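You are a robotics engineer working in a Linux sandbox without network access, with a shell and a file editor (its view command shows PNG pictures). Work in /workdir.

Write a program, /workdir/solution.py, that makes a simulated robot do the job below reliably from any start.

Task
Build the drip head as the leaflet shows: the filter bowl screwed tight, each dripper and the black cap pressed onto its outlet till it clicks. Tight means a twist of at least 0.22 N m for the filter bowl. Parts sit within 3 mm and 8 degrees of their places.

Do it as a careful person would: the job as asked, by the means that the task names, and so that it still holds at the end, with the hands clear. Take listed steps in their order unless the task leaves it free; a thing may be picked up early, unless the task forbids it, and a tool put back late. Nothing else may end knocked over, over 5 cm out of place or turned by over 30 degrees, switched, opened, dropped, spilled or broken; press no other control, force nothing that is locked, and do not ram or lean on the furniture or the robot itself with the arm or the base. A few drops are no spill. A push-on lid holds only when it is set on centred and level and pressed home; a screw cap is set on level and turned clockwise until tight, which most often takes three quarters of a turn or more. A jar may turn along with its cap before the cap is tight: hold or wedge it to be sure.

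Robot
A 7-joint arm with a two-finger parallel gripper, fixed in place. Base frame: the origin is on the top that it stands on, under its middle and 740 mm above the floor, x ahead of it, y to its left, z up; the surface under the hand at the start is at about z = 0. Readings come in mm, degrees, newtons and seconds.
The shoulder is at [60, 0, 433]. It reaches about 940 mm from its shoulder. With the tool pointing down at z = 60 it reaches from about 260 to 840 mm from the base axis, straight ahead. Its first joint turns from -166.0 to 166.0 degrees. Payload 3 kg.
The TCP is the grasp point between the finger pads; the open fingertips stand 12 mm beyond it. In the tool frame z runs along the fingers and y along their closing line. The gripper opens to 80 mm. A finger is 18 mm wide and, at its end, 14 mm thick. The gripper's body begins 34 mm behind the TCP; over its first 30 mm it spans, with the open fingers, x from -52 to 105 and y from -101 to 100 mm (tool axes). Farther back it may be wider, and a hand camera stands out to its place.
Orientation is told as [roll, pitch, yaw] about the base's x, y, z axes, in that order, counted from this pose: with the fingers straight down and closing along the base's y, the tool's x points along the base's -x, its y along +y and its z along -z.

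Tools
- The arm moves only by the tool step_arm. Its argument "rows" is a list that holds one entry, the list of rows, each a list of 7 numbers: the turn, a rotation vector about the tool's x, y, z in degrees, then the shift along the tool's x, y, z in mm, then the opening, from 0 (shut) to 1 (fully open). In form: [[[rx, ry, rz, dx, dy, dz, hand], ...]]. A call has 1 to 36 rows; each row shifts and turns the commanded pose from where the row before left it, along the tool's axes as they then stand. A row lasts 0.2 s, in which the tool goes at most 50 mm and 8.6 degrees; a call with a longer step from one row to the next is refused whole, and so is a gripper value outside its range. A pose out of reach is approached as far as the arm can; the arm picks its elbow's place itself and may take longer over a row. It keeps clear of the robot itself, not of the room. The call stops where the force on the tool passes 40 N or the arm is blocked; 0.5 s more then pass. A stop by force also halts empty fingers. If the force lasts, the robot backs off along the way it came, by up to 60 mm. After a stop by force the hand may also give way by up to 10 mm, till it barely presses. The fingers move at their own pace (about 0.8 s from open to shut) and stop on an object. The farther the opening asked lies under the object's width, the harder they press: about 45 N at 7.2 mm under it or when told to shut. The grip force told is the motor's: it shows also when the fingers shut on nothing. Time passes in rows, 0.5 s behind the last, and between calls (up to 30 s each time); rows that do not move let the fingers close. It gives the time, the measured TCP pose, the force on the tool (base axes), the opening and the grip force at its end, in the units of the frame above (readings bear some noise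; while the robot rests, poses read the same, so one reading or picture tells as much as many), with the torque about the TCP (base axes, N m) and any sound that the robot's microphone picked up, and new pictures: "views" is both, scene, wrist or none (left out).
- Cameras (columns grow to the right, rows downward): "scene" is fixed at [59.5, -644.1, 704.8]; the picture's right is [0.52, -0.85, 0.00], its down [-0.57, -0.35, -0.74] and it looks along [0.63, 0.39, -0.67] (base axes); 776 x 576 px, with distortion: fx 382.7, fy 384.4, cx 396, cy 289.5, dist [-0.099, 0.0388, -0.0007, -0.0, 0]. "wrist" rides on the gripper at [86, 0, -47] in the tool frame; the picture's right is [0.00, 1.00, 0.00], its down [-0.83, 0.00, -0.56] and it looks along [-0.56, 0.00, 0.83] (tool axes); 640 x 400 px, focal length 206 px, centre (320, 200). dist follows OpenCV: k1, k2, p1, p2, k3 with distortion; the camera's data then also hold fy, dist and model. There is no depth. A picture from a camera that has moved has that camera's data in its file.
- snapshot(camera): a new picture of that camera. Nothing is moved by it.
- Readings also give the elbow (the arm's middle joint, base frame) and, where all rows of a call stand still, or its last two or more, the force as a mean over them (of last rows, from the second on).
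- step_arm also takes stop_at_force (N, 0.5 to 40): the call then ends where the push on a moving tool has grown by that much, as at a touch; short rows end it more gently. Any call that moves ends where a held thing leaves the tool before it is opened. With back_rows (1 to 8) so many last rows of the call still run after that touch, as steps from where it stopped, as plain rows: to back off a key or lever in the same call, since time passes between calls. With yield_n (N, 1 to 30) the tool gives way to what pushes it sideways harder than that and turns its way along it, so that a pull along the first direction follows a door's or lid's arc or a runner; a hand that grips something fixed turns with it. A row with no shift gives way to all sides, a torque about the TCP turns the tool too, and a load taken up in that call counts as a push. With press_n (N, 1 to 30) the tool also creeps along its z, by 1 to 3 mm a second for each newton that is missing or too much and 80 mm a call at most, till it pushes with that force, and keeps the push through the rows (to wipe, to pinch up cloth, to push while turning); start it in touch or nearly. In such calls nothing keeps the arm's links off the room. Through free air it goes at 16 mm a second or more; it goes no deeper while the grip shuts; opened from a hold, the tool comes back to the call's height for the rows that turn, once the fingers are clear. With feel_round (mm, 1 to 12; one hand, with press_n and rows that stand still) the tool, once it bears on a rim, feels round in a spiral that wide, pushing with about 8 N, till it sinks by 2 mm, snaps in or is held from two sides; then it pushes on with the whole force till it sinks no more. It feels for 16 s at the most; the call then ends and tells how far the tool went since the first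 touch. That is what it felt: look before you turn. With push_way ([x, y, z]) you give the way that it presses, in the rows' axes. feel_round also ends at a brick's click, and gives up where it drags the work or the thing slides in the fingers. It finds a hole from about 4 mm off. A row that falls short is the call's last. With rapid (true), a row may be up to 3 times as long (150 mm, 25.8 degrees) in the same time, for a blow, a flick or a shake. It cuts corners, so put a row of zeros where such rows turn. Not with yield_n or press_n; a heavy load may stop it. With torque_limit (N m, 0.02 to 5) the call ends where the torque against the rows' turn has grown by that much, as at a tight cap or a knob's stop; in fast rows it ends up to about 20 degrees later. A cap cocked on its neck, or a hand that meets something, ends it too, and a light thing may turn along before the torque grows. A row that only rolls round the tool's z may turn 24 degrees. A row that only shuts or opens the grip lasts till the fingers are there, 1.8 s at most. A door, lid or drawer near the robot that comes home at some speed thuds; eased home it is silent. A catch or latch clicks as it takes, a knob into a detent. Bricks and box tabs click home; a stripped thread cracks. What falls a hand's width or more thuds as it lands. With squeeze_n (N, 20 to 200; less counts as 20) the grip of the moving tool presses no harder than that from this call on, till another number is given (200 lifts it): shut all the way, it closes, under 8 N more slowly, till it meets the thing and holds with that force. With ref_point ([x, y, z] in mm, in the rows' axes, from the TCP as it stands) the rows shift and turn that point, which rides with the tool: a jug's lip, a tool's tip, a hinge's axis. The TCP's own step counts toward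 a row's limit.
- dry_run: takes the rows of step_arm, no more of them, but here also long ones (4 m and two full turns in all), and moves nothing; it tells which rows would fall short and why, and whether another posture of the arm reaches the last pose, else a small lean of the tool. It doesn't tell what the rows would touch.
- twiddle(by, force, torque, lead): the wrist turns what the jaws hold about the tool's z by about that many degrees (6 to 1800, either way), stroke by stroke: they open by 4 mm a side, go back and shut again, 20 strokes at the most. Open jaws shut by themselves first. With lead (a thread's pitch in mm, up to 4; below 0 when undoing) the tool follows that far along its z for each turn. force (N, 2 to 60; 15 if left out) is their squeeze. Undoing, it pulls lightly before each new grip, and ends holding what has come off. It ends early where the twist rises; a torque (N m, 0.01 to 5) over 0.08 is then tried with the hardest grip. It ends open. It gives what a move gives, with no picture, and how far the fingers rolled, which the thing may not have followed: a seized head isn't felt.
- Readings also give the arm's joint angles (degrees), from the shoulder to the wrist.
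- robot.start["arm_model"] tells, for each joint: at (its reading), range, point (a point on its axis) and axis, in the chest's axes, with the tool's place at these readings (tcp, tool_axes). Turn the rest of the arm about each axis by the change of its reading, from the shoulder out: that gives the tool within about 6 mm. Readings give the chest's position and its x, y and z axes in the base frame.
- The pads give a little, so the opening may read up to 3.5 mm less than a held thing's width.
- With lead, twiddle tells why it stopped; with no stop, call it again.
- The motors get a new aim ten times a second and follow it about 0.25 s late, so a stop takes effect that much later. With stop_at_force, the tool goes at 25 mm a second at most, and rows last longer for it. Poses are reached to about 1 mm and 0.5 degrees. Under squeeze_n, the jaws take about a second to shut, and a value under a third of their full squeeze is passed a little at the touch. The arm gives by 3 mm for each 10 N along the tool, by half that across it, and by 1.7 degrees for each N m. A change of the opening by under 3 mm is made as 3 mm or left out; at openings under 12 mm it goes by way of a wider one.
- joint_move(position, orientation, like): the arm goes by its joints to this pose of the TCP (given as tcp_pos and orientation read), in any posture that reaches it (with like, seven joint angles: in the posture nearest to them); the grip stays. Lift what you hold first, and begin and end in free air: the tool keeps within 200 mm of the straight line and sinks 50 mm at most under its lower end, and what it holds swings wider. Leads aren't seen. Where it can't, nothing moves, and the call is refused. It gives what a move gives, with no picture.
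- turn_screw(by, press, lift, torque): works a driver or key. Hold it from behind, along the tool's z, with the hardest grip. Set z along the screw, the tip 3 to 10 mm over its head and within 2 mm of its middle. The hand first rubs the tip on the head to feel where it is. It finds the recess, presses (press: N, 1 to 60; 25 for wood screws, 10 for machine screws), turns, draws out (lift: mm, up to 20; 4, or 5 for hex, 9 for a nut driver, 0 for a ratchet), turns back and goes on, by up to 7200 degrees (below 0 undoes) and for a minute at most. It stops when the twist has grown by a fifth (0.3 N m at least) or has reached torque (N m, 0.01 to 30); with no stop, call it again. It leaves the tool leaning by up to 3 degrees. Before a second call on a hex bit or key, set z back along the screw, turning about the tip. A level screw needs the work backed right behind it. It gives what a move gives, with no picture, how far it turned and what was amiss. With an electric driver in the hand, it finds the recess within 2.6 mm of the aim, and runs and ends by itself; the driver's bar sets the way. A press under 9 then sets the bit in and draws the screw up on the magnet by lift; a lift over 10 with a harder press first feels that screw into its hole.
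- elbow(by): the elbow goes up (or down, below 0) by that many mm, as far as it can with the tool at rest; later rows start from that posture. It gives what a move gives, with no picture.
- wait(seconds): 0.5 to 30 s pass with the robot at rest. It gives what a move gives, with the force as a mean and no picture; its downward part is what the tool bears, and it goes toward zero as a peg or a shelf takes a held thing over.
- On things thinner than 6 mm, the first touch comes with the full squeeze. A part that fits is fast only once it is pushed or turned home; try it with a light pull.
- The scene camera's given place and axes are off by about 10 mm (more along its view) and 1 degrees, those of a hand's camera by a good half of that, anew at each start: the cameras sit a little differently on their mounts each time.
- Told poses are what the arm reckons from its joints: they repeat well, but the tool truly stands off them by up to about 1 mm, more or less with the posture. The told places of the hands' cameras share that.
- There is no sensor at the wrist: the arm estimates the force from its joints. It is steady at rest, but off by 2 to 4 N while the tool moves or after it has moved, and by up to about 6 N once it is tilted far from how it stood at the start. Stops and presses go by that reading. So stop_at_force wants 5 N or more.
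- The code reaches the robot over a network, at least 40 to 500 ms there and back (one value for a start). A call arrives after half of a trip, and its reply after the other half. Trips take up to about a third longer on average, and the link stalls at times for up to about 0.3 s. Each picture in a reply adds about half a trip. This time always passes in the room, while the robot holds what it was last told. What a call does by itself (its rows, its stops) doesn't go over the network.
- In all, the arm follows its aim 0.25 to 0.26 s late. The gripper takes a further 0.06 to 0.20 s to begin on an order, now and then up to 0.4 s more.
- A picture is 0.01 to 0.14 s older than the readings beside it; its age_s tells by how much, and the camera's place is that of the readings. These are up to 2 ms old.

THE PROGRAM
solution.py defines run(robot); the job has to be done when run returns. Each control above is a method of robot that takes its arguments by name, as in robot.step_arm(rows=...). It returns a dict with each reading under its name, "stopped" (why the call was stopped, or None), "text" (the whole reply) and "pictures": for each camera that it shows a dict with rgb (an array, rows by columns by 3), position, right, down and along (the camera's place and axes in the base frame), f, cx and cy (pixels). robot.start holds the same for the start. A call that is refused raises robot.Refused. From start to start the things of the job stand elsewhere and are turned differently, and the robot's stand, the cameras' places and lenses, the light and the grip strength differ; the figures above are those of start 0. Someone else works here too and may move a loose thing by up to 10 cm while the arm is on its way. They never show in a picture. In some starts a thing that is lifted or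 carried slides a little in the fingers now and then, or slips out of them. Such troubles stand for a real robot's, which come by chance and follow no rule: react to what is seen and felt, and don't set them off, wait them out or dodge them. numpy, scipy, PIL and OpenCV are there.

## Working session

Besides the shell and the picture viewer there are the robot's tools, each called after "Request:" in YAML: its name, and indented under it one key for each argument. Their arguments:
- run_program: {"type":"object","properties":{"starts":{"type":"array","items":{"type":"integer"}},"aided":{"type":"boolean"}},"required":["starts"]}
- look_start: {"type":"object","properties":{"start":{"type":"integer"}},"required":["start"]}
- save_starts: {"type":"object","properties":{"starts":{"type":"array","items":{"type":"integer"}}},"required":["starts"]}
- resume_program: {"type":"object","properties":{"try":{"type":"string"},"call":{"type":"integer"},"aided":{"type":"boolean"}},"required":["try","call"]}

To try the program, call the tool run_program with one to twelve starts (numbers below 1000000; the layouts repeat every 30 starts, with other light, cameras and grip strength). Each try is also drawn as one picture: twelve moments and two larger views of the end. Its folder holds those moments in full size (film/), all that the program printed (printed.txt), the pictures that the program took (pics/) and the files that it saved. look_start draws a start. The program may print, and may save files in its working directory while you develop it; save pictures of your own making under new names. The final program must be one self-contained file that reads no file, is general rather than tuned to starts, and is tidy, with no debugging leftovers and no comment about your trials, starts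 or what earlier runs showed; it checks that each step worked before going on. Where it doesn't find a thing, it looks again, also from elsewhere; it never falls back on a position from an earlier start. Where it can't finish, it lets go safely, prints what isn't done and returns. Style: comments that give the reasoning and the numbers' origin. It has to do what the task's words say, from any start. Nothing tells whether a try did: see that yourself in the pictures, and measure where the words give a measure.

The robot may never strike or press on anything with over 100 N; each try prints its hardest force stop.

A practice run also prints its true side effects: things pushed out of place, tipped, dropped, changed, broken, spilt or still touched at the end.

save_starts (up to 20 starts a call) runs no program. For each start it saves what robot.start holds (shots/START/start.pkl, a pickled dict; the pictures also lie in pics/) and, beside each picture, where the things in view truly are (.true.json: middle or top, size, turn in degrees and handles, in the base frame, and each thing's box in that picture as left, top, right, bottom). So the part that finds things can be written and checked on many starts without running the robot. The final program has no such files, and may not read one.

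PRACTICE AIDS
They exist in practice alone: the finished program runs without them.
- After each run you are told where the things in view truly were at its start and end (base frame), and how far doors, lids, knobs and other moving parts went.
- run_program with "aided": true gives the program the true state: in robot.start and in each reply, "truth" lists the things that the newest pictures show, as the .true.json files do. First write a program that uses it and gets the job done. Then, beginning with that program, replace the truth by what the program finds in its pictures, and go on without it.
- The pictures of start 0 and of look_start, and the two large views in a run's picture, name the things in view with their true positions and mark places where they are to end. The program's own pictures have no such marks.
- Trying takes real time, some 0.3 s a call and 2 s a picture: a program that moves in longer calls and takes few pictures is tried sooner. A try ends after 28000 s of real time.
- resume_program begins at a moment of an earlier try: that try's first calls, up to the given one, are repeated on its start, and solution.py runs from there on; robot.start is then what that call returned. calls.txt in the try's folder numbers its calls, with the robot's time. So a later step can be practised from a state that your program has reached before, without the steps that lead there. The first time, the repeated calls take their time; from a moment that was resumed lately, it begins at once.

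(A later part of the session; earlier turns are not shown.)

Request:
run_program:
  starts: [40,43,45,46,47,48,50,52,55,57,58,59]
  aided: true

```text
start 40: the program ran to its end; ended at 3242 s after 2290 calls; force stops 0; side effects: none; picture: runs/045_start40/film.png
truly, at the start (base frame, mm): filter screen middle [731.0, 145.0, 31.0], turned -144.0 degrees; rubber gasket middle [800.0, -46.0, 12.0], turned 92.0 degrees; filter bowl middle [514.0, -73.0, 27.0], turned -153.0 degrees; blue dripper middle [706.0, -34.0, 10.0], turned -51.0 degrees; red dripper middle [694.0, 306.0, 10.0], turned -64.0 degrees; blanking cap middle [745.0, 222.0, 10.0], turned -130.0 degrees; yellow dripper middle [657.0, 415.0, 10.0], turned 79.0 degrees; red dripper middle [692.0, 252.0, 10.0], turned 179.0 degrees; green dripper middle [833.0, 262.0, 10.0], turned -170.0 degrees; leaflet middle [449.0, 235.0, 133.0], turned 90.0 degrees
truly, at the end (base frame, mm): rubber gasket middle [609.0, 98.0, 38.0], turned 91.0 degrees; filter bowl middle [608.0, 98.0, 75.0], turned -179.0 degrees; blue dripper middle [706.0, -34.0, 10.0], turned -51.0 degrees; red dripper middle [694.0, 306.0, 10.0], turned -64.0 degrees; blanking cap middle [745.0, 222.0, 10.0], turned -130.0 degrees; yellow dripper middle [657.0, 415.0, 10.0], turned 79.0 degrees; red dripper middle [734.0, 68.0, 10.0], turned 10.0 degrees; green dripper middle [833.0, 262.0, 10.0], turned -170.0 degrees; leaflet middle [449.0, 235.0, 133.0], turned 90.0 degrees
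DROP gasket 0 -1 95
DROP screen -1 1 105
DROP screen 0 0 146
T: a move ended early: the held thing left the tool; the comman
T: a move ended early: the held thing left the tool; the comman
DROP bowl 0 1 165
T: the bowl part has moved
T: the bowl part has moved
T: the bowl part was not found
T: the bowl part was not found
T: the bowl part has moved
T: no way to take the bowl part upright
T: no way to take the bowl part upright
T: no way to take the bowl part upright
T: no way to take the bowl part upright
FAIL no way to take the bowl part upright
calls 2290 clock 3241.7 cpu 427

start 43: the program ran to its end; ended at 405 s after 260 calls; force stops 0; side effects: none; picture: runs/045_start43/film.png
truly, at the start (base frame, mm): filter screen middle [597.0, 418.0, 31.0], turned -85.0 degrees; rubber gasket middle [592.0, 514.0, 12.0], turned 137.0 degrees; filter bowl middle [508.0, 447.0, 27.0], turned 42.0 degrees; blue dripper middle [396.0, 585.0, 10.0], turned -76.0 degrees; red dripper middle [436.0, 673.0, 10.0], turned -117.0 degrees; blanking cap middle [170.0, 562.0, 10.0], turned 79.0 degrees; yellow dripper middle [322.0, 634.0, 10.0], turned 56.0 degrees; red dripper middle [282.0, 780.0, 10.0], turned -176.0 degrees; green dripper middle [553.0, 593.0, 10.0], turned 120.0 degrees; leaflet middle [129.0, 384.0, 133.0], turned 128.0 degrees
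truly, at the end (base frame, mm): filter bowl middle [512.0, 443.0, 27.0], turned -32.0 degrees; blue dripper middle [396.0, 585.0, 10.0], turned -76.0 degrees; red dripper middle [436.0, 673.0, 10.0], turned -117.0 degrees; blanking cap middle [170.0, 562.0, 10.0], turned 79.0 degrees; yellow dripper middle [322.0, 634.0, 10.0], turned 56.0 degrees; red dripper middle [282.0, 780.0, 10.0], turned -176.0 degrees; long axle sleeve middle [136.0, 847.0, 19.0], turned 137.0 degrees; nylon sheave middle [177.0, 911.0, 8.0], turned 137.0 degrees; short collar middle [89.0, 891.0, 6.0], turned 137.0 degrees; short collar middle [49.0, 929.0, 6.0], turned 137.0 degrees; nylon sheave middle [111.0, 973.0, 8.0], turned 137.0 degrees; cap nut middle [45.0, 1042.0, 11.0], turned 137.0 degrees; cap nut middle [-18.0, 1019.0, 11.0], turned 137.0 degrees; leaflet middle [-246.0, 762.0, 133.0], turned 137.0 degrees
DROP gasket -108 -141 94
DROP gasket -108 -141 134
T: the gasket part was not found
T: the gasket part was not found
T: the gasket part was not found
T: the gasket part was not found
T: the gasket part was not found
FAIL the gasket part was not found
calls 260 clock 405.0 cpu 76

start 45: the program ran to its end; ended at 225 s after 156 calls; force stops 0; side effects: none; picture: runs/045_start45/film.png
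truly, at the start (base frame, mm): filter screen middle [718.0, 295.0, 31.0], turned 79.0 degrees; rubber gasket middle [735.0, 10.0, 12.0], turned 93.0 degrees; filter bowl middle [639.0, -33.0, 27.0], turned -179.0 degrees; blue dripper middle [732.0, 425.0, 10.0], turned 10.0 degrees; red dripper middle [683.0, 389.0, 10.0], turned 14.0 degrees; blanking cap middle [759.0, 221.0, 10.0], turned 153.0 degrees; yellow dripper middle [674.0, 257.0, 10.0], turned -98.0 degrees; red dripper middle [617.0, 227.0, 10.0], turned 7.0 degrees; green dripper middle [599.0, 463.0, 10.0], turned 34.0 degrees; leaflet middle [395.0, 169.0, 133.0], turned 93.0 degrees
truly, at the end (base frame, mm): 
DROP gasket -72 -95 81
DROP screen 70 -94 115
DROP screen 70 -94 156
DROP screen 0 0 104
FAIL the screen part could not be set down
calls 156 clock 225.4 cpu 21

start 46: the program ran to its end; ended at 652 s after 363 calls; force stops 0; side effects: none; picture: runs/045_start46/film.png
truly, at the start (base frame, mm): filter screen middle [852.0, 84.0, 31.0], turned -17.0 degrees; rubber gasket middle [824.0, -128.0, 12.0], turned 85.0 degrees; filter bowl middle [739.0, -105.0, 27.0], turned -29.0 degrees; blue dripper middle [760.0, 331.0, 10.0], turned -118.0 degrees; red dripper middle [742.0, -188.0, 10.0], turned 43.0 degrees; blanking cap middle [761.0, 36.0, 10.0], turned 139.0 degrees; yellow dripper middle [663.0, -112.0, 10.0], turned 175.0 degrees; red dripper middle [774.0, 207.0, 10.0], turned -180.0 degrees; green dripper middle [850.0, 188.0, 10.0], turned 58.0 degrees; leaflet middle [510.0, 148.0, 133.0], turned 85.0 degrees
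truly, at the end (base frame, mm): rubber gasket middle [649.0, 34.0, 38.0], turned 81.0 degrees; filter bowl middle [648.0, 34.0, 75.0], turned -51.0 degrees; blue dripper middle [764.0, -61.0, 15.0], turned 175.0 degrees; red dripper middle [742.0, -188.0, 10.0], turned 43.0 degrees; blanking cap middle [761.0, 36.0, 10.0], turned 139.0 degrees; yellow dripper middle [663.0, -112.0, 10.0], turned 175.0 degrees; red dripper middle [774.0, 207.0, 10.0], turned -180.0 degrees; green dripper middle [850.0, 188.0, 10.0], turned 58.0 degrees; leaflet middle [510.0, 148.0, 133.0], turned 85.0 degrees
DROP gasket 0 2 66
T: the bowl jams before it is down
DROP blue 75 0 69
FAIL the blue part could not be set down
calls 363 clock 651.9 cpu 27

start 47: the program ran to its end; ended at 705 s after 462 calls; force stops 0; side effects: none; picture: runs/045_start47/film.png
truly, at the start (base frame, mm): filter screen middle [691.0, 220.0, 31.0], turned 92.0 degrees; rubber gasket middle [760.0, -64.0, 12.0], turned 93.0 degrees; filter bowl middle [693.0, 47.0, 27.0], turned -44.0 degrees; blue dripper middle [656.0, 329.0, 10.0], turned -159.0 degrees; red dripper middle [600.0, -84.0, 10.0], turned 7.0 degrees; blanking cap middle [634.0, 257.0, 10.0], turned 167.0 degrees; yellow dripper middle [599.0, -13.0, 10.0], turned -4.0 degrees; red dripper middle [625.0, 131.0, 10.0], turned -178.0 degrees; green dripper middle [763.0, 289.0, 10.0], turned 24.0 degrees; leaflet middle [400.0, 75.0, 133.0], turned 94.0 degrees
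truly, at the end (base frame, mm): blanking cap middle [729.0, 187.0, 10.0], turned -159.0 degrees; red dripper middle [558.0, 184.0, 51.0], turned -117.0 degrees; green dripper middle [763.0, 289.0, 10.0], turned 24.0 degrees; short collar middle [661.0, 557.0, 6.0], turned 93.0 degrees; long axle sleeve middle [664.0, 492.0, 19.0], turned 93.0 degrees; short collar middle [658.0, 612.0, 6.0], turned 93.0 degrees; nylon sheave middle [734.0, 600.0, 8.0], turned 93.0 degrees; nylon sheave middle [738.0, 510.0, 8.0], turned 93.0 degrees; cap nut middle [673.0, 722.0, 11.0], turned 93.0 degrees; cap nut middle [734.0, 695.0, 11.0], turned 93.0 degrees; leaflet middle [330.0, 696.0, 133.0], turned 93.0 degrees; divider disc middle [713.0, 815.0, 12.0], turned 93.0 degrees; lifting hook middle [613.0, 888.0, 7.0], turned 93.0 degrees; wrench middle [485.0, 889.0, 15.0], turned 93.0 degrees; cheek plate middle [707.0, 944.0, 12.0], turned 93.0 degrees
DROP gasket -72 -95 94
DROP screen 96 -89 84
DROP bowl 0 0 159
T: a move ended early: the held thing left the tool; the comman
DROP black 153 0 68
DROP black 145 -84 67
DROP black 128 -39 96
T: no way to take the black part upright
T: no way to take the black part upright
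T: no way to take the black part upright
T: no way to take the black part upright
T: no way to take the black part upright
FAIL no way to take the black part upright
calls 462 clock 704.9 cpu 50

start 48: the program ran to its end; ended at 453 s after 302 calls; force stops 5, the hardest at 58 N; side effects: none; picture: runs/045_start48/film.png
truly, at the start (base frame, mm): filter screen middle [541.0, -75.0, 31.0], turned -130.0 degrees; rubber gasket middle [735.0, -72.0, 12.0], turned 89.0 degrees; filter bowl middle [681.0, 38.0, 27.0], turned -52.0 degrees; blue dripper middle [676.0, 168.0, 10.0], turned 70.0 degrees; red dripper middle [656.0, -101.0, 10.0], turned -56.0 degrees; blanking cap middle [694.0, 360.0, 10.0], turned 59.0 degrees; yellow dripper middle [586.0, 355.0, 10.0], turned 30.0 degrees; red dripper middle [754.0, 252.0, 10.0], turned -112.0 degrees; green dripper middle [751.0, 369.0, 10.0], turned -113.0 degrees; leaflet middle [340.0, 256.0, 133.0], turned 84.0 degrees; leaflet middle [319.0, 703.0, 133.0], turned 92.0 degrees; long axle sleeve middle [649.0, 491.0, 19.0], turned 92.0 degrees
truly, at the end (base frame, mm): filter screen middle [540.0, 73.0, 67.0], turned -131.0 degrees; rubber gasket middle [540.0, 73.0, 38.0], turned 99.0 degrees; filter bowl middle [681.0, 38.0, 27.0], turned -52.0 degrees; blue dripper middle [676.0, 168.0, 10.0], turned 70.0 degrees; red dripper middle [656.0, -101.0, 10.0], turned -56.0 degrees; blanking cap middle [694.0, 360.0, 10.0], turned 59.0 degrees; yellow dripper middle [586.0, 355.0, 10.0], turned 30.0 degrees; red dripper middle [754.0, 252.0, 10.0], turned -112.0 degrees; green dripper middle [751.0, 369.0, 10.0], turned -113.0 degrees; short collar middle [647.0, 556.0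, 6.0], turned 92.0 degrees; short collar middle [646.0, 611.0, 6.0], turned 92.0 degrees; long axle sleeve middle [649.0, 491.0, 19.0], turned 92.0 degrees; nylon sheave middle [721.0, 598.0, 8.0], turned 92.0 degrees; nylon sheave middle [723.0, 508.0, 8.0], turned 92.0 degrees; cap nut middle [663.0, 722.0, 11.0], turned 92.0 degrees; cap nut middle [724.0, 693.0, 11.0], turned 92.0 degrees
DROP gasket 0 0 74
DROP gasket 0 0 113
DROP screen -1 0 105
DROP screen -2 1 145
T: the screen part has moved
T: the screen part is not in the grip
T: a move ended early: the force on the tool passed its limit a
T: the hand met something over the screen part
T: a move ended early: the force on the tool passed its limit a
T: the hand met something over the screen part
T: a move ended early: the force on the tool passed its limit a
T: the screen part is not in the grip
T: a move ended early: the force on the tool passed its limit a
T: the screen part has moved
T: a move ended early: stopped in row 3: the force on the tool 
FAIL a move ended early: stopped in row 3: the force on the tool passed its limit at 40 N (the readings are from after the stop); the commanded pose is now the measured one
calls 302 clock 453.1 cpu 64

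start 50: the program ran to its end; ended at 175 s after 96 calls; force stops 0; side effects: none; picture: runs/045_start50/film.png
truly, at the start (base frame, mm): filter screen middle [340.0, 442.0, 31.0], turned -99.0 degrees; rubber gasket middle [494.0, 468.0, 12.0], turned 131.0 degrees; filter bowl middle [329.0, 560.0, 27.0], turned 87.0 degrees; blue dripper middle [171.0, 608.0, 10.0], turned -167.0 degrees; red dripper middle [456.0, 396.0, 10.0], turned 65.0 degrees; blanking cap middle [396.0, 657.0, 10.0], turned -152.0 degrees; yellow dripper middle [-19.0, 730.0, 10.0], turned -120.0 degrees; red dripper middle [61.0, 714.0, 10.0], turned 157.0 degrees; green dripper middle [182.0, 700.0, 10.0], turned 7.0 degrees; leaflet middle [99.0, 355.0, 133.0], turned 144.0 degrees
truly, at the end (base frame, mm): filter screen middle [339.0, 441.0, 31.0], turned -99.0 degrees; rubber gasket middle [380.0, 447.0, 2.0], turned 133.0 degrees; filter bowl middle [329.0, 560.0, 27.0], turned 87.0 degrees; blue dripper middle [171.0, 608.0, 10.0], turned -167.0 degrees; red dripper middle [456.0, 396.0, 10.0], turned 65.0 degrees; blanking cap middle [396.0, 657.0, 10.0], turned -152.0 degrees; yellow dripper middle [-19.0, 730.0, 10.0], turned -120.0 degrees; red dripper middle [61.0, 714.0, 10.0], turned 157.0 degrees; green dripper middle [182.0, 700.0, 10.0], turned 7.0 degrees; leaflet middle [99.0, 355.0, 133.0], turned 144.0 degrees
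DROP gasket -69 -94 94
T: the gasket part has moved
T: the gasket part has moved
T: the gasket part has moved
T: the gasket part has moved
T: the gasket part has moved
FAIL the gasket part has moved
calls 96 clock 175.1 cpu 33

start 52: the program ran to its end; ended at 2125 s after 816 calls; force stops 0; side effects: none; picture: runs/045_start52/film.png
truly, at the start (base frame, mm): filter screen middle [678.0, 203.0, 31.0], turned 174.0 degrees; rubber gasket middle [713.0, -18.0, 12.0], turned 90.0 degrees; filter bowl middle [618.0, 40.0, 27.0], turned 57.0 degrees; blue dripper middle [692.0, 98.0, 10.0], turned 48.0 degrees; red dripper middle [553.0, -67.0, 10.0], turned -100.0 degrees; blanking cap middle [616.0, 285.0, 10.0], turned 54.0 degrees; yellow dripper middle [672.0, 455.0, 10.0], turned 8.0 degrees; red dripper middle [693.0, 328.0, 10.0], turned -128.0 degrees; green dripper middle [753.0, 366.0, 10.0], turned -99.0 degrees; leaflet middle [328.0, 157.0, 133.0], turned 75.0 degrees
truly, at the end (base frame, mm): rubber gasket middle [523.0, 128.0, 38.0], turned 89.0 degrees; filter bowl middle [522.0, 127.0, 75.0], turned 44.0 degrees; blue dripper middle [692.0, 98.0, 10.0], turned 48.0 degrees; red dripper middle [553.0, -67.0, 10.0], turned -100.0 degrees; blanking cap middle [616.0, 285.0, 10.0], turned 54.0 degrees; yellow dripper middle [672.0, 455.0, 10.0], turned 8.0 degrees; red dripper middle [693.0, 328.0, 10.0], turned -128.0 degrees; green dripper middle [753.0, 366.0, 10.0], turned -99.0 degrees; leaflet middle [328.0, 157.0, 133.0], turned 75.0 degrees
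DROP gasket 0 1 65
DROP bowl 0 2 165
T: the bowl does not get tight
T: the bowl does not get tight
T: the bowl does not get tight
T: the bowl does not get tight
T: the bowl does not get tight
FAIL the bowl does not get tight
calls 816 clock 2124.8 cpu 22

start 55: the program ran to its end; ended at 1247 s after 740 calls; force stops 0; side effects: none; picture: runs/045_start55/film.png
truly, at the start (base frame, mm): filter screen middle [177.0, 569.0, 31.0], turned -110.0 degrees; rubber gasket middle [590.0, 527.0, 12.0], turned 139.0 degrees; filter bowl middle [515.0, 427.0, 27.0], turned 123.0 degrees; blue dripper middle [246.0, 665.0, 10.0], turned 126.0 degrees; red dripper middle [396.0, 754.0, 10.0], turned -151.0 degrees; blanking cap middle [350.0, 619.0, 10.0], turned -50.0 degrees; yellow dripper middle [519.0, 558.0, 10.0], turned -99.0 degrees; red dripper middle [48.0, 754.0, 10.0], turned -141.0 degrees; green dripper middle [253.0, 767.0, 10.0], turned -108.0 degrees
truly, at the end (base frame, mm): rubber gasket middle [357.0, 476.0, 38.0], turned 137.0 degrees; filter bowl middle [356.0, 475.0, 75.0], turned -14.0 degrees; blue dripper middle [300.0, 525.0, 51.0], turned -147.0 degrees; red dripper middle [185.0, 625.0, 51.0], turned 115.0 degrees; blanking cap middle [243.0, 575.0, 46.0], turned -51.0 degrees; yellow dripper middle [214.0, 600.0, 51.0], turned -141.0 degrees; red dripper middle [271.0, 550.0, 51.0], turned -22.0 degrees; green dripper middle [157.0, 650.0, 51.0], turned -4.0 degrees; long axle sleeve middle [123.0, 839.0, 19.0], turned 139.0 degrees; short collar middle [74.0, 882.0, 6.0], turned 139.0 degrees; nylon sheave middle [161.0, 905.0, 8.0], turned 139.0 degrees; leaflet middle [191.0, 353.0, 133.0], turned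 139.0 degrees; short collar middle [32.0, 918.0, 6.0], turned 139.0 degrees; nylon sheave middle [93.0, 964.0, 8.0], turned 139.0 degrees; leaflet middle [-256.0, 740.0, 133.0], turned 139.0 degrees
DROP gasket -105 -144 55
DROP gasket 0 1 67
T: a move ended early: the held thing left the tool; the comman
T: a move ended early: the held thing left the tool; the comman
DROP red -141 -73 47
DROP black 151 0 75
DROP black 150 1 114
T: the yellow part has moved
DROP yellow -23 -152 68
DROP yellow -3 -105 49
T: a move ended early: the held thing left the tool; the comman
T: a move ended early: the held thing left the tool; the comman
T: a move ended early: the held thing left the tool; the comman
DONE
calls 740 clock 1246.9 cpu 49

start 57: the program ran to its end; ended at 1187 s after 701 calls; force stops 0; side effects: none; picture: runs/045_start57/film.png
truly, at the start (base frame, mm): filter screen middle [749.0, 94.0, 31.0], turned -169.0 degrees; rubber gasket middle [790.0, -10.0, 12.0], turned 90.0 degrees; filter bowl middle [748.0, 305.0, 27.0], turned 84.0 degrees; blue dripper middle [704.0, 148.0, 10.0], turned 82.0 degrees; red dripper middle [757.0, 153.0, 10.0], turned -34.0 degrees; blanking cap middle [667.0, -7.0, 10.0], turned -97.0 degrees; yellow dripper middle [704.0, 378.0, 10.0], turned -169.0 degrees; red dripper middle [810.0, 228.0, 10.0], turned -87.0 degrees; green dripper middle [825.0, 93.0, 10.0], turned 112.0 degrees; leaflet middle [394.0, 149.0, 133.0], turned 83.0 degrees
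truly, at the end (base frame, mm): rubber gasket middle [602.0, 137.0, 38.0], turned 91.0 degrees; filter bowl middle [601.0, 136.0, 75.0], turned -94.0 degrees; blue dripper middle [601.0, 211.0, 51.0], turned -59.0 degrees; red dripper middle [600.0, 363.0, 51.0], turned 164.0 degrees; blanking cap middle [600.0, 287.0, 46.0], turned -50.0 degrees; yellow dripper middle [600.0, 325.0, 51.0], turned -58.0 degrees; red dripper middle [600.0, 249.0, 51.0], turned -57.0 degrees; green dripper middle [599.0, 401.0, 51.0], turned 27.0 degrees; long axle sleeve middle [719.0, 552.0, 19.0], turned 90.0 degrees; short collar middle [718.0, 617.0, 6.0], turned 90.0 degrees; nylon sheave middle [794.0, 568.0, 8.0], turned 90.0 degrees; leaflet middle [394.0, 149.0, 133.0], turned 83.0 degrees; nylon sheave middle [793.0, 658.0, 8.0], turned 90.0 degrees; leaflet middle [394.0, 770.0, 133.0], turned 90.0 degrees
DROP gasket 1 1 65
DROP screen 0 0 96
DROP screen -84 -100 99
T: the red part has moved
DROP black -145 -65 95
DROP black 53 -60 95
DROP red -81 -80 120
DROP red 165 -30 120
DONE
calls 701 clock 1187.0 cpu 44

start 58: the program ran to its end; ended at 539 s after 333 calls; force stops 1, the hardest at 40 N; side effects: none; picture: runs/045_start58/film.png
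truly, at the start (base frame, mm): filter screen middle [608.0, -242.0, 31.0], turned 168.0 degrees; rubber gasket middle [730.0, -203.0, 12.0], turned 85.0 degrees; filter bowl middle [674.0, 113.0, 27.0], turned 124.0 degrees; blue dripper middle [664.0, 4.0, 10.0], turned -102.0 degrees; red dripper middle [628.0, -66.0, 10.0], turned 120.0 degrees; blanking cap middle [613.0, -135.0, 10.0], turned -51.0 degrees; yellow dripper middle [796.0, 295.0, 10.0], turned 122.0 degrees; red dripper middle [798.0, -66.0, 10.0], turned 154.0 degrees; green dripper middle [764.0, 91.0, 10.0], turned 59.0 degrees; leaflet middle [402.0, 607.0, 133.0], turned 85.0 degrees; leaflet middle [391.0, 30.0, 133.0], turned 96.0 degrees; long axle sleeve middle [706.0, 361.0, 19.0], turned 85.0 degrees; short collar middle [711.0, 425.0, 6.0], turned 85.0 degrees; short collar middle [716.0, 480.0, 6.0], turned 85.0 degrees
truly, at the end (base frame, mm): rubber gasket middle [553.0, -43.0, 38.0], turned 82.0 degrees; filter bowl middle [552.0, -43.0, 75.0], turned -69.0 degrees; blue dripper middle [558.0, 32.0, 51.0], turned -77.0 degrees; red dripper middle [693.0, 142.0, 15.0], turned 107.0 degrees; blanking cap middle [613.0, -135.0, 10.0], turned -51.0 degrees; yellow dripper middle [796.0, 295.0, 10.0], turned 122.0 degrees; red dripper middle [798.0, -66.0, 10.0], turned 154.0 degrees; green dripper middle [764.0, 91.0, 10.0], turned 59.0 degrees; long axle sleeve middle [706.0, 361.0, 19.0], turned 85.0 degrees; nylon sheave middle [782.0, 369.0, 8.0], turned 85.0 degrees; leaflet middle [391.0, 30.0, 133.0], turned 96.0 degrees; short collar middle [711.0, 425.0, 6.0], turned 85.0 degrees; nylon sheave middle [789.0, 459.0, 8.0], turned 85.0 degrees; short collar middle [716.0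, 480.0, 6.0], turned 85.0 degrees
DROP gasket 0 1 65
DROP gasket 1 1 105
DROP bowl 169 -94 186
DROP red 112 1 68
FAIL the red part could not be set down
calls 333 clock 538.9 cpu 26

start 59: the program ran to its end; ended at 651 s after 413 calls; force stops 0; side effects: none; picture: runs/045_start59/film.png
truly, at the start (base frame, mm): filter screen middle [533.0, 445.0, 31.0], turned 60.0 degrees; rubber gasket middle [602.0, 482.0, 12.0], turned 135.0 degrees; filter bowl middle [410.0, 711.0, 27.0], turned -128.0 degrees; blue dripper middle [258.0, 717.0, 10.0], turned -30.0 degrees; red dripper middle [490.0, 652.0, 10.0], turned 115.0 degrees; blanking cap middle [402.0, 491.0, 10.0], turned -57.0 degrees; yellow dripper middle [469.0, 476.0, 10.0], turned -150.0 degrees; red dripper middle [349.0, 603.0, 10.0], turned -7.0 degrees; green dripper middle [369.0, 550.0, 10.0], turned 134.0 degrees; leaflet middle [216.0, 354.0, 133.0], turned 135.0 degrees
truly, at the end (base frame, mm): rubber gasket middle [365.0, 451.0, 38.0], turned 140.0 degrees; filter bowl middle [365.0, 450.0, 75.0], turned -15.0 degrees; blue dripper middle [312.0, 504.0, 51.0], turned 112.0 degrees; red dripper middle [490.0, 652.0, 10.0], turned 115.0 degrees; blanking cap middle [258.0, 557.0, 46.0], turned -12.0 degrees; yellow dripper middle [471.0, 556.0, 15.0], turned -94.0 degrees; red dripper middle [285.0, 530.0, 51.0], turned -77.0 degrees; green dripper middle [369.0, 550.0, 10.0], turned 134.0 degrees; leaflet middle [216.0, 354.0, 133.0], turned 135.0 degrees; long axle sleeve middle [156.0, 829.0, 19.0], turned 135.0 degrees
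DROP gasket -36 -48 94
DROP gasket -36 -47 134
DROP bowl -1 1 157
DROP yellow 189 1 75
FAIL the yellow part could not be set down
calls 413 clock 651.2 cpu 30
```

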